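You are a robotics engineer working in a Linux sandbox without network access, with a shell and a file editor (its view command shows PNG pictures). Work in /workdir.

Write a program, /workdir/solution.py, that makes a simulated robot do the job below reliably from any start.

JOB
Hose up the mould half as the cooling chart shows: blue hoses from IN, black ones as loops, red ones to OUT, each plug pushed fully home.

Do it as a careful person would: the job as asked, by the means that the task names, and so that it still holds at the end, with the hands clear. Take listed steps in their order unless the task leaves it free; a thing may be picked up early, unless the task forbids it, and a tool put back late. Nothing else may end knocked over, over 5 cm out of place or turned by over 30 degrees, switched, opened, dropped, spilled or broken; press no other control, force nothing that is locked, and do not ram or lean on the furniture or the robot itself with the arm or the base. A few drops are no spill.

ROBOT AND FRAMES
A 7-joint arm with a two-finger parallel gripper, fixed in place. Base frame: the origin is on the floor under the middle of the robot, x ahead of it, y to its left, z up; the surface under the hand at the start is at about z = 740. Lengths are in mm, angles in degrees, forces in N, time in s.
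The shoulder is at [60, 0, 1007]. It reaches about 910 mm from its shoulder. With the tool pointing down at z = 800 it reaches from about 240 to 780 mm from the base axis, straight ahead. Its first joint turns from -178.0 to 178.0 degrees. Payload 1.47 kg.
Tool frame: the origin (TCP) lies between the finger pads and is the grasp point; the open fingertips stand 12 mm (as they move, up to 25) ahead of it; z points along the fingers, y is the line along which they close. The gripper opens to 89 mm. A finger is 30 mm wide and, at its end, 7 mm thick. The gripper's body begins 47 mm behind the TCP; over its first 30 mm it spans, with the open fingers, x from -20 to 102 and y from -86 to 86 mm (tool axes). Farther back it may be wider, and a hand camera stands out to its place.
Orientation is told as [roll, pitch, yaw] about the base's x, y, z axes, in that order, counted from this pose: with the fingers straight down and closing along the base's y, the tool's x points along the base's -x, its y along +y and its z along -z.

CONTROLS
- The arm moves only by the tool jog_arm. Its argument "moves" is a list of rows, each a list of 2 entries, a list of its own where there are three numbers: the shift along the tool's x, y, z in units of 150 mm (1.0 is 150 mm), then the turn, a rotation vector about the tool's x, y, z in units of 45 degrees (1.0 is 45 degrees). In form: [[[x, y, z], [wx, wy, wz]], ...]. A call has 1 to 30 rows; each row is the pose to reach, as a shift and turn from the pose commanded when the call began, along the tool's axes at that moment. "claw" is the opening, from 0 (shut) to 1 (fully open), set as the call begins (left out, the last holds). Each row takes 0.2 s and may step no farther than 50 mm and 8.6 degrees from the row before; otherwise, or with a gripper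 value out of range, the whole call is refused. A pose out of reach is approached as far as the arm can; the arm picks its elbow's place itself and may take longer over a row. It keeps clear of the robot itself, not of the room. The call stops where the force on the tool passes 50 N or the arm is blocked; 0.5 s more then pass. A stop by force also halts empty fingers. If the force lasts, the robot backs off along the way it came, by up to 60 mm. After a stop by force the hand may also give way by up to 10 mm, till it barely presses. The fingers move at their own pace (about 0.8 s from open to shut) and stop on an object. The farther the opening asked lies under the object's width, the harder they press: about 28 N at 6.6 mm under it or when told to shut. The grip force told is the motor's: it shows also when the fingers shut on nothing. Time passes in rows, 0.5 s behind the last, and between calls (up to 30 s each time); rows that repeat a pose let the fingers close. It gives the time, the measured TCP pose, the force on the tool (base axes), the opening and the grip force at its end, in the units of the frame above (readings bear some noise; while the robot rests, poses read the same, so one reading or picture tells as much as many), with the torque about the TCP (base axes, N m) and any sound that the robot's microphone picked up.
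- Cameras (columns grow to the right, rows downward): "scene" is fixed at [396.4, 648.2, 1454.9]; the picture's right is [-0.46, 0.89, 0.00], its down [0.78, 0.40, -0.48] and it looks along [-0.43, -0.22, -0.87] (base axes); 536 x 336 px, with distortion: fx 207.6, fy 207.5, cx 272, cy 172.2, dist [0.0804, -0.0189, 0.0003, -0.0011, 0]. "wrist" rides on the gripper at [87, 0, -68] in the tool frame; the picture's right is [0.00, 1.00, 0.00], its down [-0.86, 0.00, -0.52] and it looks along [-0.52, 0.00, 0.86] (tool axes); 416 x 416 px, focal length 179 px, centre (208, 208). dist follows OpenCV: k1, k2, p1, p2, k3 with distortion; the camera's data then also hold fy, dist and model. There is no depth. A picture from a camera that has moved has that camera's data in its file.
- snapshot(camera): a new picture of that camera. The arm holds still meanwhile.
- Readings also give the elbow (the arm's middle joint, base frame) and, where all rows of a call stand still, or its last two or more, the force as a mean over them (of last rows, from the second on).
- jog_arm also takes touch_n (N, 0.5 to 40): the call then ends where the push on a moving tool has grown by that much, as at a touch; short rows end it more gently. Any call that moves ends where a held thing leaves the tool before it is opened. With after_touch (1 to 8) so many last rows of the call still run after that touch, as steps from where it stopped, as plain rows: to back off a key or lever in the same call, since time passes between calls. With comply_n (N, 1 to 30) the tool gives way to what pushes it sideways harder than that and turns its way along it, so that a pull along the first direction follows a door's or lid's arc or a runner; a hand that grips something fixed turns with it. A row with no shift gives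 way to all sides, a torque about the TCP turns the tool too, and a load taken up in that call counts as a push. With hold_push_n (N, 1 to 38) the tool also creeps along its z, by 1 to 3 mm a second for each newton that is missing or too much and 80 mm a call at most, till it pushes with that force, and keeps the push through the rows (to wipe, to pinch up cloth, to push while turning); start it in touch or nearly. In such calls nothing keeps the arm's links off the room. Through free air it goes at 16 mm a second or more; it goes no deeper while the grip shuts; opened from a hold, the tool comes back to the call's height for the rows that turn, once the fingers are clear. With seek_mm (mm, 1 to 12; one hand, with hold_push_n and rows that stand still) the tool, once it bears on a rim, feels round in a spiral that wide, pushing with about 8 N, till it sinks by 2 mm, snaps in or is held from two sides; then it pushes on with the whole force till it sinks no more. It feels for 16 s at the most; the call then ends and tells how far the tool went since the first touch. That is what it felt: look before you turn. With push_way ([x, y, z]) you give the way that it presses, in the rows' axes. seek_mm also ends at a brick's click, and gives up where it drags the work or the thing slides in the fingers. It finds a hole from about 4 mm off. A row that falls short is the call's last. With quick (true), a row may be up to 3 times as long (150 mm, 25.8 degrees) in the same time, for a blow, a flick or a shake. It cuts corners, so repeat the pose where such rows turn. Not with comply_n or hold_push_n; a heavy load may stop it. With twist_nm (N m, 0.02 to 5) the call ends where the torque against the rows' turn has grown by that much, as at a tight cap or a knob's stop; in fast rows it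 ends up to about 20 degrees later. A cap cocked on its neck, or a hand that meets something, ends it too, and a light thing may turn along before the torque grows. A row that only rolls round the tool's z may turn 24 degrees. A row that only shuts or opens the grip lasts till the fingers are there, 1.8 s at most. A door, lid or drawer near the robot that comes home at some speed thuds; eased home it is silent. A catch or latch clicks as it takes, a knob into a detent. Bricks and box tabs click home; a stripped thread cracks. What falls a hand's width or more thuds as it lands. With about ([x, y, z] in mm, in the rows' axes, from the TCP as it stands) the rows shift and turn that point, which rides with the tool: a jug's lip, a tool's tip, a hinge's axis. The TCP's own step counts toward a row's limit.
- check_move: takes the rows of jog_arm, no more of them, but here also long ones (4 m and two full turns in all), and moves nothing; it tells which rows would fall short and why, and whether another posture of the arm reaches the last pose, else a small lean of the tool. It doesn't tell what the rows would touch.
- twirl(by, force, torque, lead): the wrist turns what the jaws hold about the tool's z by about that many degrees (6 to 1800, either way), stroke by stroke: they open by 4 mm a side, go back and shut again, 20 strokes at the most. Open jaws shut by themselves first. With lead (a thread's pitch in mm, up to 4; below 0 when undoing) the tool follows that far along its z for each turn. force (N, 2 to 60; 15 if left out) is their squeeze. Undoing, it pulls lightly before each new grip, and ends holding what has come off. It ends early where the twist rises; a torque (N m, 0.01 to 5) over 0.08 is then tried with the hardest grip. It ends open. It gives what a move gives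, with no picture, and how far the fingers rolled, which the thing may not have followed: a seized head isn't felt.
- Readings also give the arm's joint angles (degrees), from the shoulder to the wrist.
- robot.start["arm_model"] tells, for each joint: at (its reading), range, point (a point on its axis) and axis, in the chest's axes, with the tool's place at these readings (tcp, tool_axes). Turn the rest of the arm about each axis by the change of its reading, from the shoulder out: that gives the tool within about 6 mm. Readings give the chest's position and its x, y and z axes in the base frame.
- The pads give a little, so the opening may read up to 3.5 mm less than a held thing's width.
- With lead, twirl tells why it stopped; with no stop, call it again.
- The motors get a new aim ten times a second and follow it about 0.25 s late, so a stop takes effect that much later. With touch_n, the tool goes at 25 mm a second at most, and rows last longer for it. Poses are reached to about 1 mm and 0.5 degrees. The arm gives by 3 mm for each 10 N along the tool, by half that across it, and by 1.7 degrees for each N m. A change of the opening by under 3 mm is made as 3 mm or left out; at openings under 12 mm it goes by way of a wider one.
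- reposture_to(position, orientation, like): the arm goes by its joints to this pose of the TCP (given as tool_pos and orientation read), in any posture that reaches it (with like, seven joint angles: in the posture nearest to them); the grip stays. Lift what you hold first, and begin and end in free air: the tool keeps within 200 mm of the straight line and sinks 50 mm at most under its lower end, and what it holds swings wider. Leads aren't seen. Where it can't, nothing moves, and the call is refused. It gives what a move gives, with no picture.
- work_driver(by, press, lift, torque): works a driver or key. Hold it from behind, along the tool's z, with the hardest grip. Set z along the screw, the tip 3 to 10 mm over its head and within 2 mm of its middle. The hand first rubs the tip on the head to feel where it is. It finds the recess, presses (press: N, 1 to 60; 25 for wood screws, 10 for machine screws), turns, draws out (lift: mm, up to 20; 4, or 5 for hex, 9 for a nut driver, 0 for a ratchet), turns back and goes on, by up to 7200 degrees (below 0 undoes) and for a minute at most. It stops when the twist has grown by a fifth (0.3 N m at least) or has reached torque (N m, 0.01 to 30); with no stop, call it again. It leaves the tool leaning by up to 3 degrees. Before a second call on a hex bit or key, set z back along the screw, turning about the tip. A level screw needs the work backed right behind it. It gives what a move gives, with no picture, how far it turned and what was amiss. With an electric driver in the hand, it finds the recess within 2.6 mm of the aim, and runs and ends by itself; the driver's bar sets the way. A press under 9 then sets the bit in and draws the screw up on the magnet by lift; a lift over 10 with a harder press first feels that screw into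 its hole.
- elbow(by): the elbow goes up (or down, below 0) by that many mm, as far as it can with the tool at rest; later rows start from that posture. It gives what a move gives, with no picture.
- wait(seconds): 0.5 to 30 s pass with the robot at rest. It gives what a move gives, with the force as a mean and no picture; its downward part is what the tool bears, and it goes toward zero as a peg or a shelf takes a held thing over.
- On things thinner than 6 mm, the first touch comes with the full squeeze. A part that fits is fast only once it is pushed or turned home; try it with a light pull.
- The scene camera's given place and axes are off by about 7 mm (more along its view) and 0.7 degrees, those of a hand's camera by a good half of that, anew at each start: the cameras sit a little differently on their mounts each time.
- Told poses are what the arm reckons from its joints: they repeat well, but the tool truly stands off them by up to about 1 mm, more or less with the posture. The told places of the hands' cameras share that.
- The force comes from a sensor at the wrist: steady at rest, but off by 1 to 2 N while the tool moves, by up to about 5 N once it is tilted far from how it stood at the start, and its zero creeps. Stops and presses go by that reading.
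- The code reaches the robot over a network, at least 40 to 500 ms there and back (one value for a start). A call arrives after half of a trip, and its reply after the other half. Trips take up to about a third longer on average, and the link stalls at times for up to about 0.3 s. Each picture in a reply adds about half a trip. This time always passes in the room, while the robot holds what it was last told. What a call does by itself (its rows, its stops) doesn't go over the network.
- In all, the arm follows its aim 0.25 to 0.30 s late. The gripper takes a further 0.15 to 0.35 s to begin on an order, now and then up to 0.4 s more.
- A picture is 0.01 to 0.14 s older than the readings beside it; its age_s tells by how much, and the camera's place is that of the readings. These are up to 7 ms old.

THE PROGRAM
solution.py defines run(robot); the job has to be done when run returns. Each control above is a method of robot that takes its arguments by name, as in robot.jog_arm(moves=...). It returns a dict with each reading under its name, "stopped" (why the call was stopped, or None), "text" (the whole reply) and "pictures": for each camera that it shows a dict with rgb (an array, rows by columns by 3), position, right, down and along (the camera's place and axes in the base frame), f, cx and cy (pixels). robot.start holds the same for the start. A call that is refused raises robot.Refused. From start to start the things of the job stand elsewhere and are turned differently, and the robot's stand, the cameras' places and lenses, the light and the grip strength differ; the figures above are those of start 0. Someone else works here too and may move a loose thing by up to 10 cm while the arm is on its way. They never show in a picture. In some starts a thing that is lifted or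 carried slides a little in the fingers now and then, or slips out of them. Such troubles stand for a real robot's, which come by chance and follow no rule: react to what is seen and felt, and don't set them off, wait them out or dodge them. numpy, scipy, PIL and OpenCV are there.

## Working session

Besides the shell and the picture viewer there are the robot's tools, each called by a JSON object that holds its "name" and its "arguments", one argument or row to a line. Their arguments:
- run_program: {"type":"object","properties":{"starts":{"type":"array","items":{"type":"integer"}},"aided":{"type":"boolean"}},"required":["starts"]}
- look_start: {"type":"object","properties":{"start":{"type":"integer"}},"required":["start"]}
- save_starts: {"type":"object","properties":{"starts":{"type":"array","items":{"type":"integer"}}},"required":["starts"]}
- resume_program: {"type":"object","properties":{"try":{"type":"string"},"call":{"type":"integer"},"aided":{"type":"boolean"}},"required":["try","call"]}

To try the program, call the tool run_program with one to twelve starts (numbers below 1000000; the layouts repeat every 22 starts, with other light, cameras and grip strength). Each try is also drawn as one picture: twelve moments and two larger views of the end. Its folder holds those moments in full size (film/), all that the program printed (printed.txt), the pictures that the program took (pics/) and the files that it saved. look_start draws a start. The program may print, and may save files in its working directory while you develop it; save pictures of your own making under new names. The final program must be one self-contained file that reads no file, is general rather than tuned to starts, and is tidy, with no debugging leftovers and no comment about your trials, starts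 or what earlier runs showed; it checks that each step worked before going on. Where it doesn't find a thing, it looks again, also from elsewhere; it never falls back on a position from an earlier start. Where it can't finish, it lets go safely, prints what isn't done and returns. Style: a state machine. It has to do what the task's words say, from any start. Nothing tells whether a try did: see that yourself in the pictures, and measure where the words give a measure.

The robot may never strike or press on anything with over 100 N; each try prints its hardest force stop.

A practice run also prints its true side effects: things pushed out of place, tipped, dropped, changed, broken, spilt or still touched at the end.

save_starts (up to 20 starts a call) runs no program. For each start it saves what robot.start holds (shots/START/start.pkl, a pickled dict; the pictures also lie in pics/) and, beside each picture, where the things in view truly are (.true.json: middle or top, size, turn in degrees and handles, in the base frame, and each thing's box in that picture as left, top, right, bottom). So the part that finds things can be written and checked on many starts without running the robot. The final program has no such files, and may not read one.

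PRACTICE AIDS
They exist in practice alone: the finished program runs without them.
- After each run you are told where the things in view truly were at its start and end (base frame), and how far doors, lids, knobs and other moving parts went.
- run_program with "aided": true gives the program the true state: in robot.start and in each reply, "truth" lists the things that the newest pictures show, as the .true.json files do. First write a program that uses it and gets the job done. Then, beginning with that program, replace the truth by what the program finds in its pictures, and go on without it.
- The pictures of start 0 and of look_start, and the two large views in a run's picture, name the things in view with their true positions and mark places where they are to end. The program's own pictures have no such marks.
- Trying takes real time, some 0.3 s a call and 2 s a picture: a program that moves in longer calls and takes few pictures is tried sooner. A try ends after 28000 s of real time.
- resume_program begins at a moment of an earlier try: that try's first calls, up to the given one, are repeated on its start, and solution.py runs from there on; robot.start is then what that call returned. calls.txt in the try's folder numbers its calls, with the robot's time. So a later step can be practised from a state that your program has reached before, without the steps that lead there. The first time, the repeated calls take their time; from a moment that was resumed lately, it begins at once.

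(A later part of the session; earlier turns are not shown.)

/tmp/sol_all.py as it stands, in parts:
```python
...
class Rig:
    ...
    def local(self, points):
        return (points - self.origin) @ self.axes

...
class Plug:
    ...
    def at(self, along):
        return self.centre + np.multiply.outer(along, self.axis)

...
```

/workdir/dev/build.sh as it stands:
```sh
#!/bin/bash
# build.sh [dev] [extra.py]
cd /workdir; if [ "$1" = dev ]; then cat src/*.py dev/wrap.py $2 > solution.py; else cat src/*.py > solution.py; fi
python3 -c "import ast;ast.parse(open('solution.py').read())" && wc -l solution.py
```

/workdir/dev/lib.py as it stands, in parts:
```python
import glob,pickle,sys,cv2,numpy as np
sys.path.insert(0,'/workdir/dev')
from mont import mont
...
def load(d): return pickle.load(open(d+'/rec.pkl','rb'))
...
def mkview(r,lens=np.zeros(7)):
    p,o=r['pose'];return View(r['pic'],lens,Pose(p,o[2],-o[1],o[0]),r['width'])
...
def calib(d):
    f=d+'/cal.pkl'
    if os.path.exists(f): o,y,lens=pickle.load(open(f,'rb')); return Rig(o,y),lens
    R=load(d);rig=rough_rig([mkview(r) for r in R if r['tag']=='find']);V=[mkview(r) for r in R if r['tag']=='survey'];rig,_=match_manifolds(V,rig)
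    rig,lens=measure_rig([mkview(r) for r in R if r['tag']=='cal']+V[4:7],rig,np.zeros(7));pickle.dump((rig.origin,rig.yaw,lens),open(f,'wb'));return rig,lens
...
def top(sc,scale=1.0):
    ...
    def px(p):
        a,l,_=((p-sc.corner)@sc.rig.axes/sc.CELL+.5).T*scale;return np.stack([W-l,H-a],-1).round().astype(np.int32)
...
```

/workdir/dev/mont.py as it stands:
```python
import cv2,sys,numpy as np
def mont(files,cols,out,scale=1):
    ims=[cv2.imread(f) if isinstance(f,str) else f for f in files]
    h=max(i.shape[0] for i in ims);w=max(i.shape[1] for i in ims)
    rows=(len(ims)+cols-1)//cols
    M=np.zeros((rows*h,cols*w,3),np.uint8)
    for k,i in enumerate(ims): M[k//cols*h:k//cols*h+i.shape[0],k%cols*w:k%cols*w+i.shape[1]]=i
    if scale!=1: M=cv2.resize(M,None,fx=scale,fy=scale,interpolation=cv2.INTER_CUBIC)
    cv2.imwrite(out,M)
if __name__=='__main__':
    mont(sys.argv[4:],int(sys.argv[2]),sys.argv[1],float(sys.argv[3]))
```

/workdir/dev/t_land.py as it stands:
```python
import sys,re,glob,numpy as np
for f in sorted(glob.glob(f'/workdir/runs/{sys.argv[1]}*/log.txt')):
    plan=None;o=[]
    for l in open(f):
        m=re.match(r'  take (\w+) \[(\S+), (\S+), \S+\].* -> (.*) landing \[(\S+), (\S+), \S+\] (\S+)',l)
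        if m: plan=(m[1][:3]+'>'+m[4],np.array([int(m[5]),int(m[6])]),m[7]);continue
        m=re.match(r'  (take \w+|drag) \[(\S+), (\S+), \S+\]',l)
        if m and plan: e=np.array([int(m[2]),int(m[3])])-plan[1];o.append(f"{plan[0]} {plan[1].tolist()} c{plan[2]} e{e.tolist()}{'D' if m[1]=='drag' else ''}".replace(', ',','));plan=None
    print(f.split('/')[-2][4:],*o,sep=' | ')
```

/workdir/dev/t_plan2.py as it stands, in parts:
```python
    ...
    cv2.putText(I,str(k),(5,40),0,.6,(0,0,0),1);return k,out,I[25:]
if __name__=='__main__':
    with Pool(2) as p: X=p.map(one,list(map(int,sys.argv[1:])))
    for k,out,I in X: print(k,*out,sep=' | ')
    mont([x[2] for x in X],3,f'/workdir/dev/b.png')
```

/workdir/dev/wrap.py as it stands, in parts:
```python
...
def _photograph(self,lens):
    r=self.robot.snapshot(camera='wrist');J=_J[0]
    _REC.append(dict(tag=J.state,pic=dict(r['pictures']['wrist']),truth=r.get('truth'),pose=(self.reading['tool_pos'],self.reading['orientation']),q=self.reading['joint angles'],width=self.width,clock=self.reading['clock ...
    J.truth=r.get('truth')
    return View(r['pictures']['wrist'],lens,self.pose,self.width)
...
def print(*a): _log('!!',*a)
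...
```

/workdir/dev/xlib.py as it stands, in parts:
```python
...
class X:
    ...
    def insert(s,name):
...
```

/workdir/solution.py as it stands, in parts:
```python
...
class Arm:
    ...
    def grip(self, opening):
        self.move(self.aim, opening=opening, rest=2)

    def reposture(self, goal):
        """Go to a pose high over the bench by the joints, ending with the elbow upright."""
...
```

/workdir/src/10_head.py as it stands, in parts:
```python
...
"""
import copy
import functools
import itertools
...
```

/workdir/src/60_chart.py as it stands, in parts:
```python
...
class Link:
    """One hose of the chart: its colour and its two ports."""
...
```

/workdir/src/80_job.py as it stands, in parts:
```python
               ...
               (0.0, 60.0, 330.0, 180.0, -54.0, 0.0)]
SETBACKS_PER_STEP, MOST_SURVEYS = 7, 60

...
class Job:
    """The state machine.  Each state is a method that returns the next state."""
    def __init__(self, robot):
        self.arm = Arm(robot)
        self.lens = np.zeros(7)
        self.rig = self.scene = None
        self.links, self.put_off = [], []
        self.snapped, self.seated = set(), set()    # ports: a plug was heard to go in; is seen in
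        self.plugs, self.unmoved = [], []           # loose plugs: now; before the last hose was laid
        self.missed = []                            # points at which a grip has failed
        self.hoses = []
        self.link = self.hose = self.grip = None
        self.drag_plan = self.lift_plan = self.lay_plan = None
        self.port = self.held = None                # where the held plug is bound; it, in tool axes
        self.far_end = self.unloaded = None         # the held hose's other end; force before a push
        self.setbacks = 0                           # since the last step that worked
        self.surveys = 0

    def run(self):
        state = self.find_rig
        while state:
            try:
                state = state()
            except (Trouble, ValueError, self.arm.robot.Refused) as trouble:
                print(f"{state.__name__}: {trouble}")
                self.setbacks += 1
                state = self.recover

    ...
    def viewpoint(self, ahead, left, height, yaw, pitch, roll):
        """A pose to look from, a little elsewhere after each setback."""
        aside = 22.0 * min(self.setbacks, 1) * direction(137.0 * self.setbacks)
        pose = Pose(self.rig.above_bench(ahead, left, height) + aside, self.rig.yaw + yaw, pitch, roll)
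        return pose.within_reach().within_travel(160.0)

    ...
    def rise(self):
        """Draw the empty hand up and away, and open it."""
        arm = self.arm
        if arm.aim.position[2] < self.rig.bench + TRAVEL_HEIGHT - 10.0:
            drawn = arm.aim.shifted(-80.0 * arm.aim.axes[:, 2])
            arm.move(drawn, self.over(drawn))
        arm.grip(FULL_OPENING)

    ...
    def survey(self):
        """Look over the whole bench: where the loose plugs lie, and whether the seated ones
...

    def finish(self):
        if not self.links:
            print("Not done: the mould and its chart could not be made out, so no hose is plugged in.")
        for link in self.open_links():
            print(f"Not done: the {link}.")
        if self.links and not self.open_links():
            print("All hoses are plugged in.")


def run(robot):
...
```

```bash
cd /workdir; python3 dev/sum.py 023; python3 dev/t_land.py 023; grep -h "slide" runs/023*/log.txt | sed 's/, /,/g' | awk 'NR%2==0{printf "%s t%s p%s | ", $2,$8,$10}'
```

```text
== 023_start29 T 1156
 s4(12) drag [-37,-5,-40] [-67.0,-117.0,0.0] o 26.0 pr 15.0 22.0 cost [3.1,3.9] 
 s24(10) drag [-49,97,-40] [-73.0,-53.0,0.0] o 26.0 pr 0.0 22.0 cost [1.2,1.7] 
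 s109(0) !! All hoses are plugged in.
 snap 17 26 22 22 23 27 24 23 29 22 20 14
== 023_start43 T 1158
 s84(2) drag [3,-368,-44] [-181.0,38.0,0.0] o 20.0 pr 0.0 0.0 cost [0.9,1.9] 
 s105(0) !! All hoses are plugged in.
 snap 29 27 26 18 21 21 20 22 28 18 29 24
start29 | blu>IN A [-181,24] c0.1 e[5,-5] | blu>IN B [-197,-11] c0.1 e[1,-2] | bla>5 [-197,172] c0.1 e[-5,-4] | bla>7 [-185,94] c0.0 e[-8,-7] | red>OUT A [-181,18] c0.1 e[-15,-12] | red>OUT B [-181,-24] c0.1 e[-21,-10]
start43 | blu>IN A [-227,46] c0.4 e[6,-6] | blu>IN B [-181,-18] c0.1 e[-3,1] | bla>5 [-197,172] c0.1 e[-8,-1] | bla>7 [-185,94] c0.0 e[-7,-2] | red>6 [-181,-330] c0.1 e[-6,3] | red>OUT B [-181,-24] c0.1 e[-10,-7]
-0.75 t93 p-1.0 | 0.5 t92 p-0.7 | 0.0 t91 p-1.1 | 0.75 t92 p-1.0 | -1.75 t92 p-0.8 | -0.25 t92 p-1.0 | 1.0 t88 p-1.1 | -0.5 t94 p-1.2 | 0.75 t90 p-7.0 | 0.0 t90 p-0.9 | 0.5 t91 p-9.7 | -0.5 t91 p-1.1 | 0.5 t91 p-0.8 | 1.5 t90 p-1.1 | -0.25 t91 p-0.9 | 0.25 t90 p-1.3 | -0.5 t93 p-0.8 | -0.75 t94 p-1.0 | -0.5 t91 p-0.9 | 0.5 t93 p-1.0 | -0.5 t91 p-0.9 | 0.0 t90 p-1.1 | -0.5 t90 p-1.2 | 0.5 t91 p-0.9 | 
```

View /workdir/runs/023_start29/film.png

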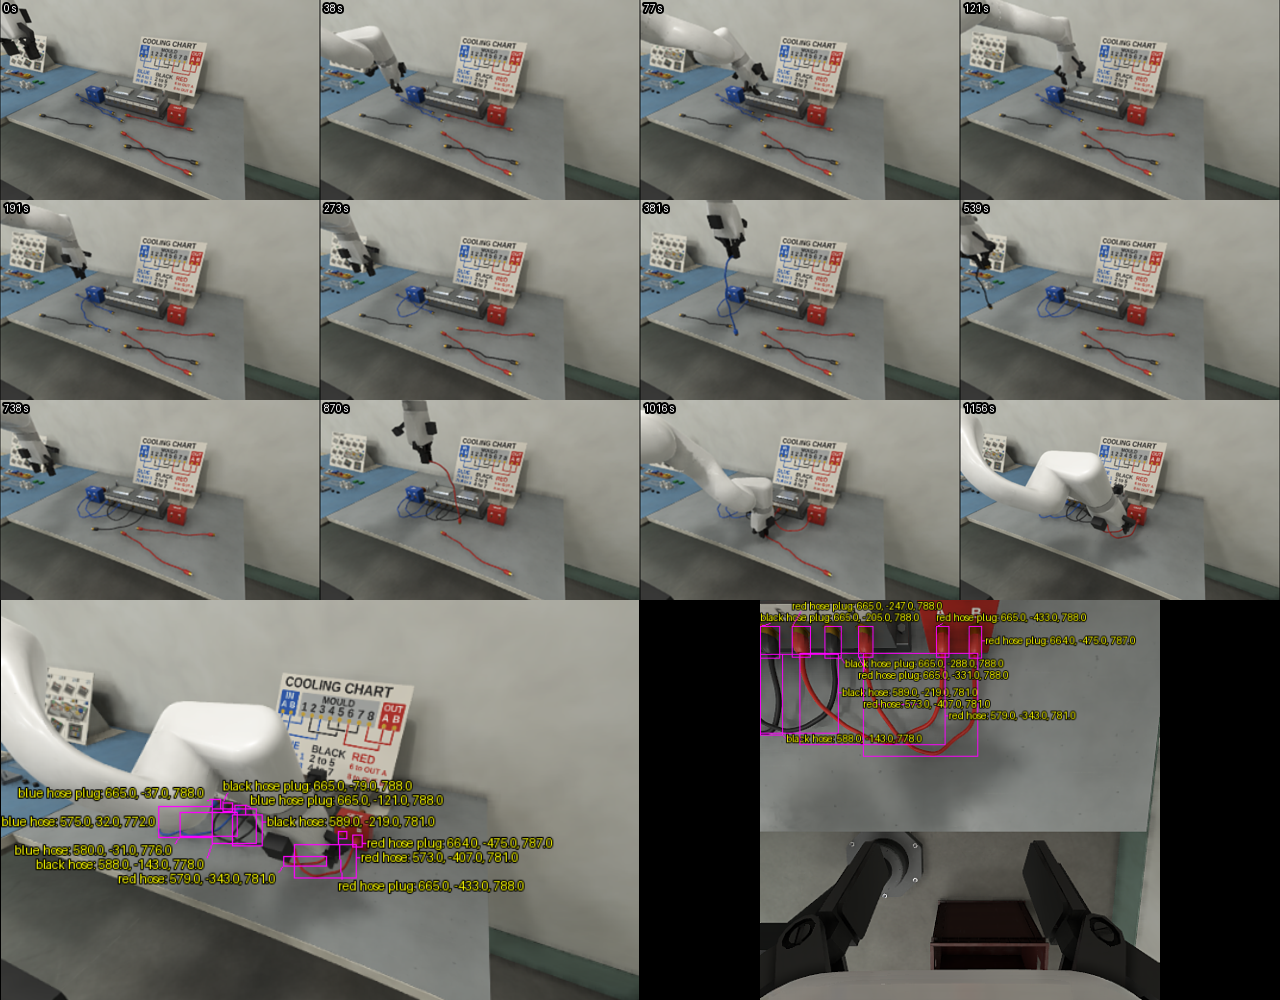

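```bash
cd /workdir && python3 - <<'E'
def sub(f,a,b,n=1):
    s=open(f).read();assert s.count(a)==n,(f,a,s.count(a));open(f,'w').write(s.replace(a,b))
J='src/80_job.py'
sub('src/10_head.py','import copy\n','import contextlib\nimport copy\n')
sub(J,'''    def finish(self):
''','''    def finish(self):
        """Leave the hand open and well clear, and tell how the job stands."""
        with contextlib.suppress(*self.failures):
            if self.arm.opening < 20.0:
                self.arm.grip(26.0)
            if self.rig:
                self.rise()
                self.arm.reposture(self.viewpoint(*PARKING))
''')
sub(J,'except (Trouble, ValueError, self.arm.robot.Refused) as trouble','except self.failures as trouble')
sub(J,'''        self.lens = np.zeros(7)
''','''        self.failures = (Trouble, ValueError, robot.Refused)
        self.lens = np.zeros(7)
''')
sub(J,'SETBACKS_PER_STEP, MOST_SURVEYS =','PARKING = (-240.0, 0.0, 340.0, 180.0, -10.0, 0.0)\nSETBACKS_PER_STEP, MOST_SURVEYS =')
E
dev/build.sh dev; cp solution.py dev/sol_024.py
```

```text
1755 solution.py
```

{"name": "run_program", "arguments": {
  "starts": [44,45,47,49,52,54,55,57]
}}

```text
start 44: the program ran to its end; ended at 1162 s after 661 calls; force stops 0; side effects: none; picture: runs/024_start44/film.png
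truly, at the start (base frame, mm): blue hose middle [366.0, 540.0, 744.0]; blue hose plug middle [253.0, 679.0, 748.0], turned 36.0 degrees; blue hose plug middle [480.0, 400.0, 748.0], turned 21.0 degrees; blue hose middle [294.0, 582.0, 744.0]; blue hose plug middle [168.0, 710.0, 748.0], turned 43.0 degrees; blue hose plug middle [421.0, 454.0, 748.0], turned -134.0 degrees; black hose middle [333.0, 460.0, 744.0]; black hose plug middle [248.0, 582.0, 748.0], turned -135.0 degrees; black hose plug middle [404.0, 328.0, 748.0], turned 24.0 degrees; black hose middle [541.0, 129.0, 744.0]; black hose plug middle [428.0, 228.0, 748.0], turned 47.0 degrees; black hose plug middle [653.0, 30.0, 748.0], turned -126.0 degrees; red hose middle [537.0, 245.0, 744.0]; red hose plug middle [417.0, 379.0, 748.0], turned 39.0 degrees; red hose plug middle [657.0, 111.0, 748.0], turned 37.0 degrees; red hose middle [700.0, 193.0, 744.0]
truly, at the end (base frame, mm): blue hose middle [361.0, 458.0, 776.0]; blue hose plug middle [485.0, 455.0, 788.0], turned 94.0 degrees; blue hose plug middle [353.0, 587.0, 788.0], turned 137.0 degrees; blue hose middle [313.0, 499.0, 775.0]; blue hose plug middle [323.0, 616.0, 788.0], turned -76.0 degrees; blue hose plug middle [425.0, 514.0, 788.0], turned -49.0 degrees; black hose middle [508.0, 324.0, 780.0]; black hose plug middle [604.0, 336.0, 788.0], turned 131.0 degrees; black hose plug middle [515.0, 425.0, 788.0], turned -51.0 degrees; black hose middle [449.0, 384.0, 778.0]; black hose plug middle [455.0, 485.0, 788.0], turned -16.0 degrees; black hose plug middle [544.0, 396.0, 788.0], turned -47.0 degrees; red hose middle [581.0, 237.0, 778.0]; red hose plug middle [574.0, 366.0, 788.0], turned -43.0 degrees; red hose plug middle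 [705.0, 234.0, 788.0], turned -67.0 degrees; red hose middle [623.0, 188.0, 779.0]

start 45: the program ran to its end; ended at 1206 s after 660 calls; force stops 0; side effects: none; picture: runs/024_start45/film.png
truly, at the start (base frame, mm): blue hose middle [327.0, 461.0, 744.0]; blue hose plug middle [193.0, 581.0, 748.0], turned 45.0 degrees; blue hose plug middle [461.0, 341.0, 748.0], turned -116.0 degrees; blue hose middle [291.0, 570.0, 744.0]; blue hose plug middle [165.0, 698.0, 748.0], turned 42.0 degrees; blue hose plug middle [417.0, 442.0, 748.0], turned -120.0 degrees; black hose middle [229.0, 388.0, 744.0]; black hose plug middle [106.0, 473.0, 748.0], turned 53.0 degrees; black hose plug middle [352.0, 302.0, 748.0], turned -120.0 degrees; black hose middle [499.0, 112.0, 744.0]; black hose plug middle [391.0, 215.0, 748.0], turned 44.0 degrees; black hose plug middle [607.0, 8.0, 748.0], turned -129.0 degrees; red hose middle [603.0, 64.0, 744.0]; red hose plug middle [460.0, 172.0, 748.0], turned 50.0 degrees; red hose plug middle [747.0, -44.0, 748.0], turned 49.0 degrees; red hose middle [607.0, 206.0, 744.0]
truly, at the end (base frame, mm): blue hose middle [326.0, 423.0, 776.0]; blue hose plug middle [449.0, 420.0, 788.0], turned 15.0 degrees; blue hose plug middle [318.0, 551.0, 788.0], turned 137.0 degrees; blue hose middle [279.0, 463.0, 772.0]; blue hose plug middle [390.0, 479.0, 788.0], turned -39.0 degrees; blue hose plug middle [288.0, 581.0, 788.0], turned 138.0 degrees; black hose middle [474.0, 288.0, 779.0]; black hose plug middle [479.0, 390.0, 788.0], turned -44.0 degrees; black hose plug middle [568.0, 301.0, 788.0], turned 159.0 degrees; black hose middle [413.0, 348.0, 779.0]; black hose plug middle [420.0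, 450.0, 788.0], turned 128.0 degrees; black hose plug middle [509.0, 360.0, 788.0], turned -47.0 degrees; red hose middle [546.0, 202.0, 779.0]; red hose plug middle [539.0, 330.0, 788.0], turned -21.0 degrees; red hose plug middle [670.0, 199.0, 788.0], turned -47.0 degrees; red hose middle [588.0, 153.0, 780.0]

start 47: the program ran to its end; ended at 1109 s after 685 calls; force stops 0; side effects: none; picture: runs/024_start47/film.png
truly, at the start (base frame, mm): blue hose middle [192.0, 513.0, 744.0]; blue hose plug middle [42.0, 612.0, 748.0], turned 64.0 degrees; blue hose plug middle [334.0, 403.0, 748.0], turned -149.0 degrees; blue hose middle [228.0, 543.0, 748.0]; blue hose plug middle [69.0, 628.0, 748.0], turned -117.0 degrees; blue hose plug middle [389.0, 462.0, 748.0], turned 61.0 degrees; black hose middle [231.0, 407.0, 744.0]; black hose plug middle [107.0, 490.0, 748.0], turned 54.0 degrees; black hose plug middle [356.0, 324.0, 748.0], turned -119.0 degrees; black hose middle [414.0, 136.0, 744.0]; black hose plug middle [316.0, 250.0, 748.0], turned 39.0 degrees; black hose plug middle [511.0, 23.0, 748.0], turned -134.0 degrees; red hose middle [538.0, 151.0, 744.0]; red hose plug middle [417.0, 285.0, 748.0], turned 40.0 degrees; red hose plug middle [659.0, 18.0, 748.0], turned 38.0 degrees; red hose middle [594.0, 199.0, 744.0]
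truly, at the end (base frame, mm): blue hose middle [242.0, 499.0, 775.0]; blue hose plug middle [355.0, 514.0, 787.0], turned 130.0 degrees; blue hose plug middle [253.0, 616.0, 788.0], turned 143.0 degrees; blue hose middle [287.0, 461.0, 781.0]; blue hose plug middle [414.0, 455.0, 788.0], turned 135.0 degrees; blue hose plug middle [283.0, 587.0, 788.0], turned 135.0 degrees; black hose middle [437.0, 324.0, 780.0]; black hose plug middle [532.0, 336.0, 787.0], turned 124.0 degrees; black hose plug middle [444.0, 425.0, 788.0], turned 136.0 degrees; black hose middle [377.0, 383.0, 780.0]; black hose plug middle [384.0, 484.0, 788.0], turned -43.0 degrees; black hose plug middle [474.0, 396.0, 788.0], turned -46.0 degrees; red hose middle [552.0, 188.0, 779.0]; red hose plug middle [563.0, 307.0, 788.0], turned -44.0 degrees; red hose plug middle [664.0, 204.0, 788.0], turned 145.0 degrees; red hose middle [511.0, 237.0, 778.0]

start 49: the program ran to its end; ended at 1237 s after 751 calls; force stops 4, the hardest at 78 N; side effects: none; picture: runs/024_start49/film.png
truly, at the start (base frame, mm): blue hose middle [269.0, 608.0, 744.0]; blue hose plug middle [124.0, 715.0, 748.0], turned 51.0 degrees; blue hose plug middle [414.0, 502.0, 748.0], turned -110.0 degrees; blue hose middle [289.0, 497.0, 744.0]; blue hose plug middle [138.0, 594.0, 748.0], turned 55.0 degrees; blue hose plug middle [441.0, 401.0, 748.0], turned -107.0 degrees; black hose middle [167.0, 500.0, 744.0]; black hose plug middle [67.0, 612.0, 748.0], turned 40.0 degrees; black hose plug middle [267.0, 389.0, 748.0], turned -133.0 degrees; black hose middle [446.0, 198.0, 744.0]; black hose plug middle [328.0, 290.0, 748.0], turned 50.0 degrees; black hose plug middle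 [563.0, 105.0, 748.0], turned -123.0 degrees; red hose middle [586.0, 150.0, 744.0]; red hose plug middle [473.0, 291.0, 748.0], turned 36.0 degrees; red hose plug middle [698.0, 10.0, 748.0], turned 34.0 degrees; red hose middle [712.0, 227.0, 744.0]
truly, at the end (base frame, mm): blue hose middle [325.0, 495.0, 776.0]; blue hose plug middle [318.0, 622.0, 788.0], turned -27.0 degrees; blue hose plug middle [449.0, 491.0, 788.0], turned -48.0 degrees; blue hose middle [278.0, 535.0, 773.0]; blue hose plug middle [390.0, 550.0, 787.0], turned 128.0 degrees; blue hose plug middle [288.0, 652.0, 788.0], turned 143.0 degrees; black hose middle [414.0, 418.0, 779.0]; black hose plug middle [420.0, 520.0, 788.0], turned -43.0 degrees; black hose plug middle [509.0, 431.0, 788.0], turned -152.0 degrees; black hose middle [470.0, 360.0, 781.0]; black hose plug middle [478.0, 460.0, 787.0], turned -40.0 degrees; black hose plug middle [568.0, 372.0, 788.0], turned -161.0 degrees; red hose middle [537.0, 279.0, 784.0]; red hose plug middle [538.0, 399.0, 788.0], turned -43.0 degrees; red hose plug middle [669.0, 270.0, 788.0], turned 96.0 degrees; red hose middle [587.0, 223.0, 782.0]

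start 52: the program did not end by itself; ended at 1119 s after 613 calls; force stops 0; side effects: none; picture: runs/024_start52/film.png
truly, at the start (base frame, mm): blue hose middle [241.0, 573.0, 744.0]; blue hose plug middle [102.0, 687.0, 748.0], turned 48.0 degrees; blue hose plug middle [380.0, 459.0, 748.0], turned -113.0 degrees; blue hose middle [147.0, 573.0, 744.0]; blue hose plug middle [30.0, 710.0, 748.0], turned 38.0 degrees; blue hose plug middle [265.0, 437.0, 748.0], turned -123.0 degrees; black hose middle [95.0, 502.0, 744.0]; black hose plug middle [-26.0, 590.0, 748.0], turned 52.0 degrees; black hose plug middle [216.0, 414.0, 748.0], turned -121.0 degrees; black hose middle [432.0, 246.0, 744.0]; black hose plug middle [315.0, 339.0, 748.0], turned 50.0 degrees; black hose plug middle [549.0, 152.0, 748.0], turned -123.0 degrees; red hose middle [585.0, 175.0, 744.0]; red hose plug middle [437.0, 276.0, 748.0], turned 53.0 degrees; red hose plug middle [734.0, 74.0, 748.0], turned 51.0 degrees; red hose middle [577.0, 290.0, 745.0]
truly, at the end (base frame, mm): blue hose middle [254.0, 495.0, 775.0]; blue hose middle [207.0, 535.0, 772.0]; black hose middle [343.0, 419.0, 779.0]; black hose plug middle [438.0, 431.0, 788.0], turned 137.0 degrees; black hose middle [403.0, 359.0, 780.0]; black hose plug middle [498.0, 372.0, 788.0], turned 124.0 degrees; red hose middle [474.0, 273.0, 776.0]; red hose plug middle [467.0, 400.0, 788.0], turned 125.0 degrees; red hose plug middle [599.0, 270.0, 788.0], turned -47.0 degrees; red hose middle [510.0, 184.0, 764.0]; red hose plug middle [590.0, 31.0, 749.0], turned 39.0 degrees; red hose plug middle [527.0, 342.0, 788.0], turned 63.0 degrees

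start 54: the program ran to its end; ended at 1547 s after 799 calls; force stops 2, the hardest at 60 N; side effects: none; picture: runs/024_start54/film.png
truly, at the start (base frame, mm): blue hose middle [244.0, 616.0, 744.0]; blue hose plug middle [130.0, 755.0, 748.0], turned 36.0 degrees; blue hose plug middle [358.0, 477.0, 748.0], turned -125.0 degrees; blue hose middle [276.0, 482.0, 744.0]; blue hose plug middle [175.0, 631.0, 748.0], turned 31.0 degrees; blue hose plug middle [377.0, 333.0, 748.0], turned -130.0 degrees; black hose middle [207.0, 418.0, 744.0]; black hose plug middle [156.0, 559.0, 748.0], turned 18.0 degrees; black hose plug middle [258.0, 277.0, 748.0], turned -155.0 degrees; black hose middle [435.0, 143.0, 744.0]; black hose plug middle [311.0, 227.0, 748.0], turned 54.0 degrees; black hose plug middle [558.0, 59.0, 748.0], turned -119.0 degrees; red hose middle [679.0, 166.0, 744.0]; red hose plug middle [531.0, 267.0, 748.0], turned 53.0 degrees; red hose plug middle [827.0, 64.0, 748.0], turned 51.0 degrees; red hose middle [460.0, 244.0, 744.0]
truly, at the end (base frame, mm): blue hose middle [288.0, 461.0, 777.0]; blue hose plug middle [414.0, 455.0, 787.0], turned -48.0 degrees; blue hose plug middle [283.0, 587.0, 788.0], turned -44.0 degrees; blue hose middle [243.0, 499.0, 773.0]; blue hose plug middle [253.0, 616.0, 788.0], turned -43.0 degrees; blue hose plug middle [355.0, 514.0, 788.0], turned -96.0 degrees; black hose middle [437.0, 324.0, 781.0]; black hose plug middle [533.0, 336.0, 788.0], turned 132.0 degrees; black hose plug middle [444.0, 425.0, 788.0], turned -90.0 degrees; black hose middle [377.0, 384.0, 782.0]; black hose plug middle [384.0, 485.0, 788.0], turned 151.0 degrees; black hose plug middle [474.0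, 396.0, 788.0], turned -47.0 degrees; red hose middle [552.0, 188.0, 781.0]; red hose plug middle [563.0, 307.0, 788.0], turned -44.0 degrees; red hose plug middle [664.0, 205.0, 788.0], turned -74.0 degrees; red hose middle [503.0, 243.0, 781.0]

start 55: the program ran to its end; ended at 1268 s after 683 calls; force stops 0; side effects: none; picture: runs/024_start55/film.png
truly, at the start (base frame, mm): blue hose middle [340.0, 559.0, 744.0]; blue hose plug middle [241.0, 710.0, 748.0], turned 31.0 degrees; blue hose plug middle [438.0, 409.0, 748.0], turned -131.0 degrees; blue hose middle [177.0, 481.0, 747.0]; blue hose plug middle [322.0, 375.0, 748.0], turned -124.0 degrees; black hose middle [146.0, 519.0, 746.0]; black hose plug middle [233.0, 397.0, 748.0], turned -137.0 degrees; black hose middle [476.0, 231.0, 744.0]; black hose plug middle [374.0, 340.0, 748.0], turned 41.0 degrees; black hose plug middle [578.0, 121.0, 748.0], turned -132.0 degrees; red hose middle [502.0, 272.0, 744.0]; red hose plug middle [373.0, 397.0, 748.0], turned 43.0 degrees; red hose plug middle [631.0, 146.0, 748.0], turned 37.0 degrees; red hose middle [655.0, 194.0, 745.0]; red hose plug middle [504.0, 293.0, 748.0], turned -121.0 degrees; red hose plug middle [811.0, 105.0, 748.0], turned 61.0 degrees
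truly, at the end (base frame, mm): blue hose middle [325.0, 493.0, 777.0]; blue hose plug middle [449.0, 491.0, 788.0], turned 133.0 degrees; blue hose plug middle [318.0, 621.0, 788.0], turned -114.0 degrees; blue hose middle [278.0, 535.0, 773.0]; blue hose plug middle [390.0, 550.0, 788.0], turned -41.0 degrees; blue hose plug middle [288.0, 651.0, 787.0], turned -51.0 degrees; black hose middle [473.0, 359.0, 779.0]; black hose plug middle [479.0, 461.0, 787.0], turned -42.0 degrees; black hose plug middle [568.0, 372.0, 788.0], turned -46.0 degrees; black hose middle [413.0, 419.0, 780.0]; black hose plug middle [509.0, 431.0, 788.0], turned 134.0 degrees; black hose plug middle [420.0, 520.0, 788.0], turned 144.0 degrees; red hose middle [544.0, 272.0, 777.0]; red hose plug middle [539.0, 400.0, 788.0], turned -40.0 degrees; red hose plug middle [669.0, 270.0, 788.0], turned -153.0 degrees; red hose middle [588.0, 223.0, 779.0]

start 57: the program ran to its end; ended at 1119 s after 671 calls; force stops 0; side effects: none; picture: runs/024_start57/film.png
truly, at the start (base frame, mm): blue hose middle [366.0, 406.0, 744.0]; blue hose plug middle [244.0, 537.0, 748.0], turned 40.0 degrees; blue hose plug middle [489.0, 274.0, 748.0], turned -121.0 degrees; blue hose middle [291.0, 267.0, 744.0]; blue hose plug middle [166.0, 396.0, 748.0], turned 41.0 degrees; blue hose plug middle [417.0, 138.0, 748.0], turned -121.0 degrees; black hose middle [220.0, 287.0, 744.0]; black hose plug middle [101.0, 377.0, 748.0], turned 51.0 degrees; black hose plug middle [340.0, 196.0, 748.0], turned -122.0 degrees; black hose middle [633.0, -22.0, 744.0]; black hose plug middle [506.0, 57.0, 748.0], turned 56.0 degrees; black hose plug middle [760.0, -102.0, 748.0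], turned -116.0 degrees; red hose middle [514.0, 164.0, 745.0]; red hose plug middle [403.0, 304.0, 748.0], turned 43.0 degrees; red hose plug middle [614.0, 15.0, 748.0], turned -140.0 degrees; red hose middle [591.0, 103.0, 747.0]
truly, at the end (base frame, mm): blue hose middle [326.0, 352.0, 776.0]; blue hose plug middle [449.0, 349.0, 788.0], turned -5.0 degrees; blue hose plug middle [318.0, 480.0, 788.0], turned 138.0 degrees; blue hose middle [279.0, 393.0, 773.0]; blue hose plug middle [288.0, 510.0, 788.0], turned -42.0 degrees; blue hose plug middle [390.0, 408.0, 788.0], turned -70.0 degrees; black hose middle [413.0, 278.0, 779.0]; black hose plug middle [509.0, 290.0, 788.0], turned 132.0 degrees; black hose plug middle [420.0, 379.0, 788.0], turned 175.0 degrees; black hose middle [472.0, 218.0, 779.0]; black hose plug middle [479.0, 319.0, 788.0], turned -28.0 degrees; black hose plug middle [568.0, 230.0, 788.0], turned -47.0 degrees; red hose middle [546.0, 132.0, 779.0]; red hose plug middle [670.0, 129.0, 788.0], turned -39.0 degrees; red hose plug middle [539.0, 260.0, 788.0], turned -44.0 degrees; red hose middle [588.0, 82.0, 780.0]
```

```bash
cd /workdir; python3 dev/sum.py 024; ls -la runs/024_start52; tail -5 runs/024_start52/printed.txt; tail -4 runs/024_start52/calls.txt
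```

```text
== 024_start44 T 1162
 s84(2) drag [-22,-392,-44] [-109.0,79.0,0.0] o 20.0 pr -12.0 0.0 cost [1.5,2.3] 
 s105(0) !! All hoses are plugged in.
 snap 18 15 23 29 23 23 26 23 16 18 26 27
== 024_start45 T 1206
 s84(2) drag [-1,-363,-39] [-132.0,28.0,0.0] o 26.0 pr 0.0 -16.0 cost [1.3,2.0] 
 s105(0) !! All hoses are plugged in.
 snap 28 21 23 27 29 22 25 23 16 22 21 22
== 024_start47 T 1109
 s29(9) drag [-162,337,-40] [46.0,20.0,0.0] o 26.0 pr -15.0 0.0 cost [0.5,0.8] 
 s65(5) bla[-202,86,-40]y113c0.0>4 push 4 (0.0,0.0,0.0,32.0) [6.0,-0.1,-2.3] 3.7:15 4.4:21 4.7:24 5.2:28 5.5:32 6.0:33 -6.2:-0 push 4 (-0.1,-2.3,5.5,32.0) [1.0,-1.8,-3.7] -3.4:0 -1.0:0 0.9:3 0.9:10 0.9:14 1.0:20 -6.1:-0 push 4 (-0.1,-2.3,-5.5,32.0) None 3.3:11 3.6:15 4.9:18 5.6:23 5.9:27 6.1:30 10.4:25snap 
 s104(0) !! All hoses are plugged in.
 snap 20 19 28 20 17 30 17 27 28 17 26
== 024_start49 T 1237
 s20(10) drag [-82,443,-37] [-45.0,-78.0,0.0] o 26.0 pr 0.0 0.0 cost [0.5,1.0] 
 s41(8) bla[-211,121,-40]y-97c0.0>5 stop: touch [-212,131,-20] [0.6,-0.4,0.4] ok21 
 s50(7) bla[-202,171,-40]y115c0.0>2 stop: touch [-199,162,-20] [0.1,-0.1,0.3] ok21 
 s57(6) bla[-202,-289,-40]y-87c0.1>7 stop: touch [-203,-279,-20] [0.4,-0.4,-0.3] ok21 
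 s66(5) bla[-190,92,-40]y110c0.1>4 stop: touch [-189,84,-19] [0.4,-0.2,0.3] ok16 
 s89(2) drag [-55,-143,-39] [-49.0,-10.0,0.0] o 26.0 pr 0.0 -16.0 cost [1.0,1.4] stop: touch [-62,-145,-16] [0.3,-1.0,0.1] 
 s94(2) red[-107,-147,-39]y106c0.0>OUT B pull stop: touch [-121,-90,10] [2.5,-5.4,-0.9] !! lift: the arm fell short of its aim (touch) stop: stopped in row 5: the force on the tool passed its limit at 61 N (the readings are from after the stop); the commanded pose is now the measured one [-108,-90,92] [11.7,-2.5,-10.3] 
 s101(2) drag [-106,-128,-39] [-49.0,10.0,0.0] o 20.0 pr 0.0 0.0 cost [0.5,0.9] stop: touch [-106,-128,-19] [0.1,-0.7,0.5] stop: touch [-133,-124,8] [4.5,-1.8,-0.6] !! drag: the arm fell short of its aim (touch) stop: stopped in row 5: the force on the tool passed its limit at 78 N (the readings are from after the stop); the commanded pose is now the measured one [-121,-122,95] [11.9,-0.8,-10.6] 
 s107(2) drag [-130,-127,-41] [-49.0,10.0,0.0] o 20.0 pr 0.0 0.0 cost [0.9,1.2] stop: touch [-129,-129,-16] [1.3,-1.1,2.6] !! drag: the fingers came down on something stop: stopped in row 5: the force on the tool passed its limit at 62 N (the readings are from after the stop); the commanded pose is now the measured one [-116,-132,107] [9.2,-1.3,-9.6] stop: stopped in row 1: the force on the tool passed its limit at 50 N (the readings are from after the stop); the commanded pose is now the measured one [-97,-122,89] [15.9,0.2,-13.4] 
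 s122(1) red[-187,-27,-39]y99c0.0>8 stop: touch [-186,-37,-20] [-0.2,-1.1,1.3] ok20 
 s129(0) !! All hoses are plugged in.
 snap 22 14 27 29 21 21 21 16 22 27 20 20
== 024_start54 T 1547
!! measure_rig: too few ports were seen 
 s23(10) drag [-2,400,-44] [-132.0,-28.0,0.0] o 20.0 pr 0.0 0.0 cost [0.9,1.6] 
 s92(2) drag [-59,-159,-39] [-49.0,-10.0,0.0] o 26.0 pr 0.0 -16.0 cost [0.9,1.4] 
 s97(2) red[-110,-163,-40]y102c0.0>OUT B pull stop: touch [-128,-120,11] [2.3,-3.5,-0.3] !! lift: the arm fell short of its aim (touch) stop: stopped in row 5: the force on the tool passed its limit at 60 N (the readings are from after the stop); the commanded pose is now the measured one [-117,-124,99] [8.8,-3.5,-10.1] stop: stopped in row 1: the force on the tool passed its limit at 53 N (the readings are from after the stop); the commanded pose is now the measured one [-98,-120,84] [15.0,-2.7,-13.8] 
 s104(2) red[-126,-112,-40]y101c0.8>OUT B pull stop: touch [-123,-122,-15] [0.2,-0.8,0.5] !! take: the fingers came down on something 
 s110(2) red[-123,-111,-39]y101c2.1>OUT B pull stop: touch [-118,-122,-16] [0.3,-1.0,0.9] !! take: the fingers came down on something 
 s132(0) !! All hoses are plugged in.
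 snap 24 25 16 22 21 22 18 30 21 27 21 27
== 024_start55 T 1268
 s84(2) drag [-104,-163,-44] [-88.0,19.0,0.0] o 20.0 pr 0.0 0.0 cost [0.5,1.0] stop: touch [-137,-155,6] [4.9,0.2,-1.3] !! drag: the arm fell short of its aim (touch) 
 s90(2) drag [-68,-384,-44] [-88.0,19.0,0.0] o 20.0 pr 0.0 0.0 cost [0.6,1.2] 
 s111(0) !! All hoses are plugged in.
 snap 18 23 19 22 20 24 19 18 18 27 28 25
== 024_start57 T 1119
 s4(12) drag [-24,335,-39] [-88.0,19.0,0.0] o 26.0 pr -15.0 0.0 cost [1.3,1.7] 
 s34(9) blu[-173,331,-39]y96c0.4>IN B stop: touch [-172,320,-20] [-0.3,-0.4,0.2] ok22 
 s41(8) bla[-196,33,-39]y-84c0.0>2 stop: touch [-198,44,-21] [-0.2,-0.4,-0.1] ok23 
 s82(3) red[-183,-328,-40]y-98c0.9>OUT A stop: touch [-183,-318,-21] [-0.4,0.1,0.4] ok25 
 s105(0) !! All hoses are plugged in.
 snap 22 22 30 22 23 19 24 29 23 25 25 24
total 1364
drwxr-xr-x  4 agent agent    4096 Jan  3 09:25 .
drwxr-xr-x 78 agent agent    4096 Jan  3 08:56 ..
-rw-r--r--  1 agent agent     269 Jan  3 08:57 cal.pkl
-rw-r--r--  1 agent agent   12869 Jan  1  1970 calls.txt
drwxr-xr-x  2 agent agent    4096 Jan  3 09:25 film
-rw-r--r--  1 agent agent 1258143 Jan  1  1970 film.png
drwxr-xr-x  2 agent agent   12288 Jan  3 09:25 pics
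-rw-r--r--  1 agent agent       0 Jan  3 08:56 printed.txt
-rw-r--r--  1 agent agent   87992 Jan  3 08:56 solution.py
610 1114.9 s reposture_to
611 1115.1 s snapshot
612 1118.2 s reposture_to
613 1118.5 s snapshot
```

```bash
cd /workdir; dmesg 2>/dev/null | tail -5; cat /sys/fs/cgroup/memory.events /sys/fs/cgroup/memory.max /sys/fs/cgroup/memory.peak 2>/dev/null; ls -l --time-style=full-iso runs/024_*/log.txt runs/024_*/cal.pkl | awk '{print $7,$9}' | cut -c1-8,19-; du -sh runs; df -h /workdir | tail -1
cat > dev/t_job.py <<'E'
import sys,re,time; sys.path.insert(0,'/workdir/dev')
from lib import *
LINKS=[Link('blue','IN A','1'),Link('blue','IN B','3'),Link('black','2','5'),Link('black','4','7'),Link('red','6','OUT A'),Link('red','8','OUT B')]
class FR:
    Refused=KeyError;start={'orientation':[0,0,0],'tool_pos':[300,0,1000],'joint angles':[0]*7}
def job_at(d,step,R=None,setbacks=0):
    d='/workdir/runs/'+d;R=R or load(d);J=Job(FR);J.rig,J.lens=calib(d);J.links=LINKS;J.setbacks=setbacks
    for l in open(d+'/log.txt'):
        if l.startswith(f'{step} survey'): break
        m=re.match(r'  push (.*?) \(.*snap',l)
        if m: J.snapped.add(m[1])
    V=iter([mkview(r,J.lens) for r in R if r['step']==step]);J.look_from=lambda p:next(V);J.survey();return J
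def plan(J):
    sc=J.scene;I,px=top(sc,1.25);s=J.choose;L=lambda p:J.rig.local(p).round().astype(int).tolist()[:2]
    try:
        while s.__name__.startswith('choose'): s=s()
    except Trouble as e: return str(e),I[25:]
    for p in J.plugs: cv2.arrowedLine(I,px(p.at(-20.)).tolist(),px(p.at(35.)).tolist(),(0,150,0),1,tipLength=.3)
    o=f"{J.link.ports} {s.__name__} {J.hose.colour if J.hose else ''} "
    if s.__name__=='drag':
        D=J.drag_plan;cv2.arrowedLine(I,px(D.grip.point).tolist(),px(D.grip.point+D.shift).tolist(),(200,0,200),2);o+=f"{L(D.grip.point)} {(D.shift@J.rig.axes).round()[:2]} c {D.grip.cost:.1f} {D.cost:.1f} o{D.grip.opening}"
    if s.__name__=='take':
        cv2.circle(I,px(J.grip.point).tolist(),7,(200,0,200),2);o+=f"{L(J.grip.point)} c {J.grip.cost:.1f} > {J.port}"
        if not J.hose.port:
            P=J.lift_plan;o+=f" lift {P.cost:.1f} pull {len(P.pull)} lay {J.lay_plan.cost:.1f}";cv2.polylines(I,[px(np.array([p.position for p in [P.grip.pose]+P.pull+P.peel]))],False,(200,0,200),1);cv2.drawMarker(I,px(J.lay_plan.landing).tolist(),(200,0,200),cv2.MARKER_TILTED_CROSS,9)
    return o,I[25:]
def one(a):
    d,step,*sb=a.split(':');o,I=plan(job_at(d,int(step),None,int(sb[0]) if sb else 0));cv2.putText(I,a[4:],(30,15),0,.45,(0,0,0),1);return a+' '+o,I
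if __name__=='__main__':
    from multiprocessing import Pool
    with Pool(2) as p: X=p.map(one,sys.argv[1:])
    for o,I in X: print(o)
    mont([x[1] for x in X],2,'/workdir/dev/b.png')
E
for k in 49 54 55; do grep survey runs/024_start$k/log.txt | cut -d' ' -f1 | tr '\n' ' '; echo; done
```

```text
08:56:52 runs/024_start44/cal.pkl
09:27:40 runs/024_start44/log.txt
08:56:51 runs/024_start45/cal.pkl
09:28:37 runs/024_start45/log.txt
08:57:00 runs/024_start47/cal.pkl
09:28:02 runs/024_start47/log.txt
08:57:02 runs/024_start49/cal.pkl
09:30:38 runs/024_start49/log.txt
08:57:00 runs/024_start52/cal.pkl
08:58:01 runs/024_start54/cal.pkl
09:35:18 runs/024_start54/log.txt
08:57:09 runs/024_start55/cal.pkl
09:30:37 runs/024_start55/log.txt
08:56:52 runs/024_start57/cal.pkl
09:27:23 runs/024_start57/log.txt
3.8G	runs
/dev/vda        252G  5.4G   76G   7% /
4 13 20 25 34 41 50 57 66 73 82 89 94 101 107 113 122 129 
7 16 23 28 37 44 53 60 69 76 85 92 97 104 110 116 125 132 
4 13 20 29 36 45 52 61 68 77 84 90 95 104 111 
```

```bash
cd /workdir && /usr/bin/time -v python3 dev/t_job.py 024_start49:73 024_start49:89 024_start54:76 024_start54:92 024_start55:68 024_start55:84 2>&1 | grep -E "^024|Maximum res"; grep -n "^start\|^[0-9]* measure\|!!" runs/024_start54/log.txt | head -4
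```

```text
2:2 measure_rig t 3 - 48 pics 12 calls 28 q [34, -2, -6, 132, 37, 30, -156] w 88.9
3:!! measure_rig: too few ports were seen
6:5 measure_rig t 55 - 105 pics 24 calls 59 q [35, -7, -6, 138, 36, 29, -155] w 88.9
7:!! The chart shows: blue hose from IN A to 1; blue hose from IN B to 3; black hose from 2 to 5; black hose from 4 to 7; red hose from 6 to OUT A; red hose from 8 to OUT B
```

View /workdir/dev/b.png

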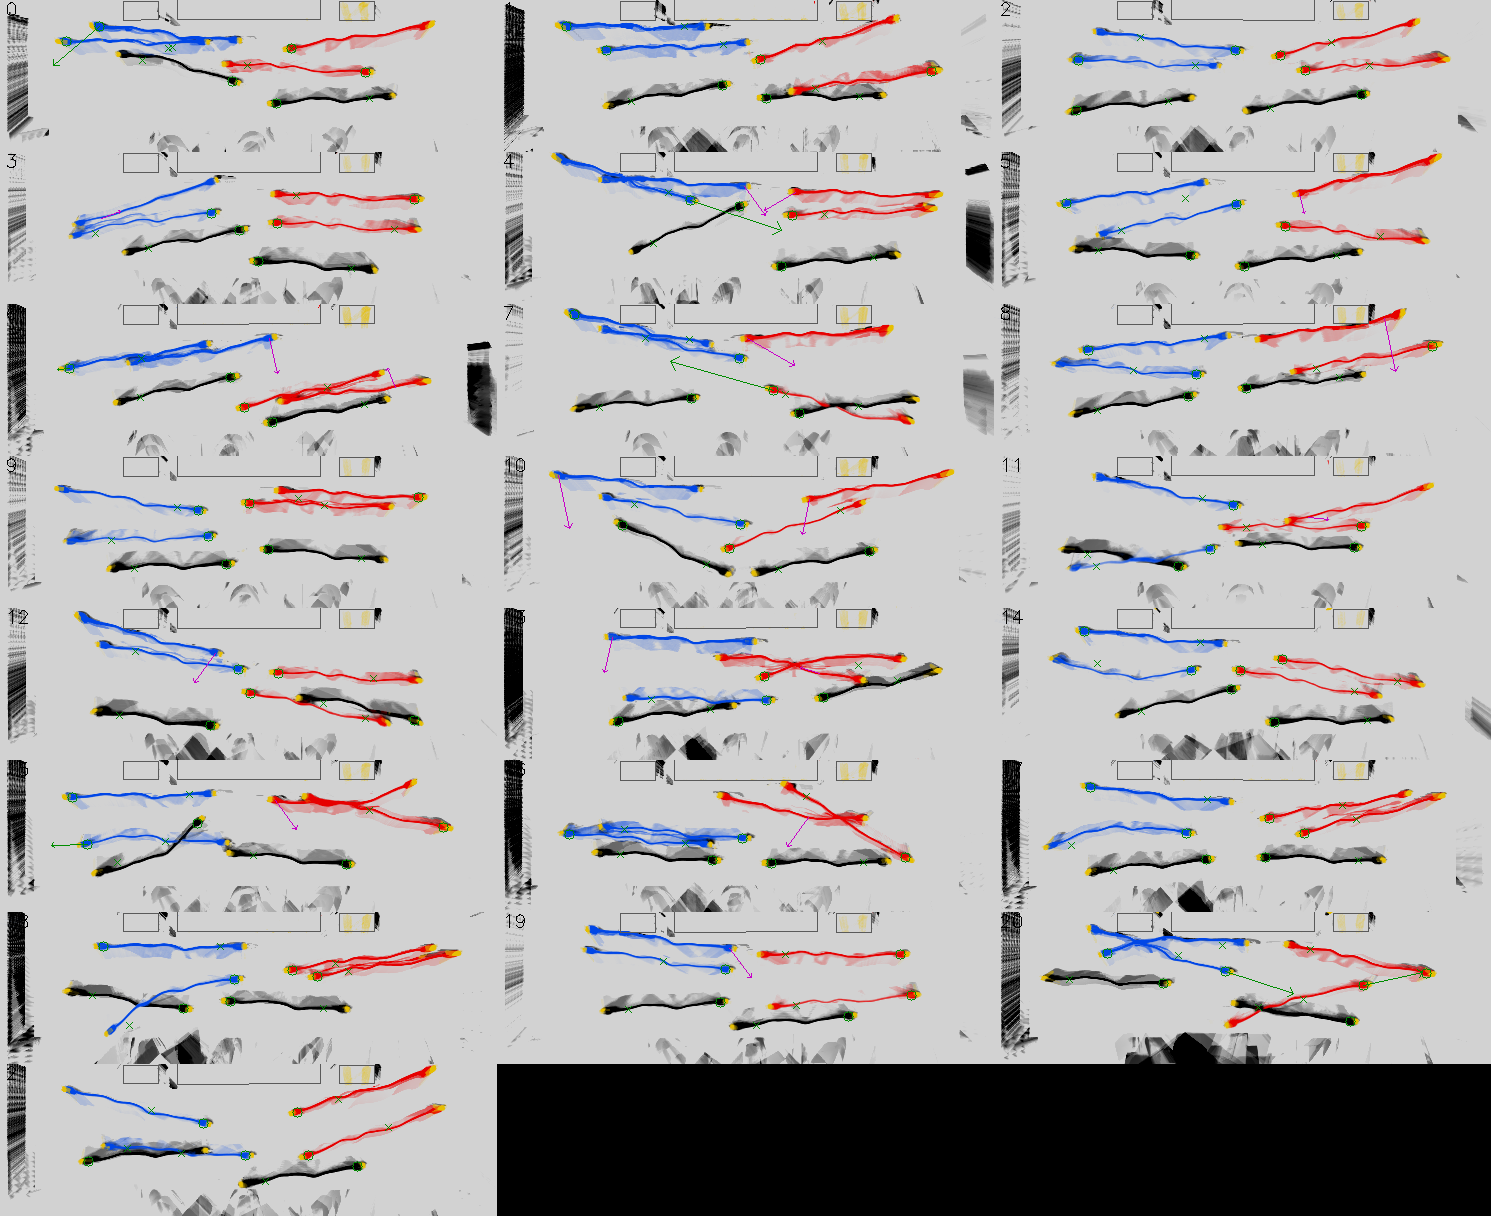

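```bash
cd /workdir && python3 dev/t_job.py 024_start49:73 024_start49:89 024_start54:76 024_start54:92 024_start55:68 024_start55:84 2>&1 | tail -8; python3 - <<'E'
import sys,resource; sys.path.insert(0,'/workdir/dev')
from t_job import *
R=[r for r in load('/workdir/runs/024_start49') if r['step']==73];print(resource.getrusage(0).ru_maxrss//1024)
J=job_at('024_start49',73,R);plan(J);K=job_at('024_start49',73,R);print(resource.getrusage(0).ru_maxrss//1024,'MB')
E
```

```text
024_start49:73 ('6', 'OUT A') take red [-173, -441] c 0.2 > OUT A lift 0.2 pull 0 lay 0.1
024_start49:89 ('8', 'OUT B') drag red [-55, -143] [-49. -10.] c 1.0 1.4 o26.0
024_start54:76 ('6', 'OUT A') take red [-181, 41] c 0.0 > 6 lift 0.0 pull 8 lay 0.1
024_start54:92 ('8', 'OUT B') drag red [-59, -159] [-49. -10.] c 0.9 1.4 o26.0
024_start55:68 ('6', 'OUT A') take red [-126, -299] c 0.3 > OUT A lift 0.3 pull 7 lay 0.1
024_start55:84 ('8', 'OUT B') drag red [-104, -163] [-88.  19.] c 0.5 1.0 o20.0
192
583 MB
```

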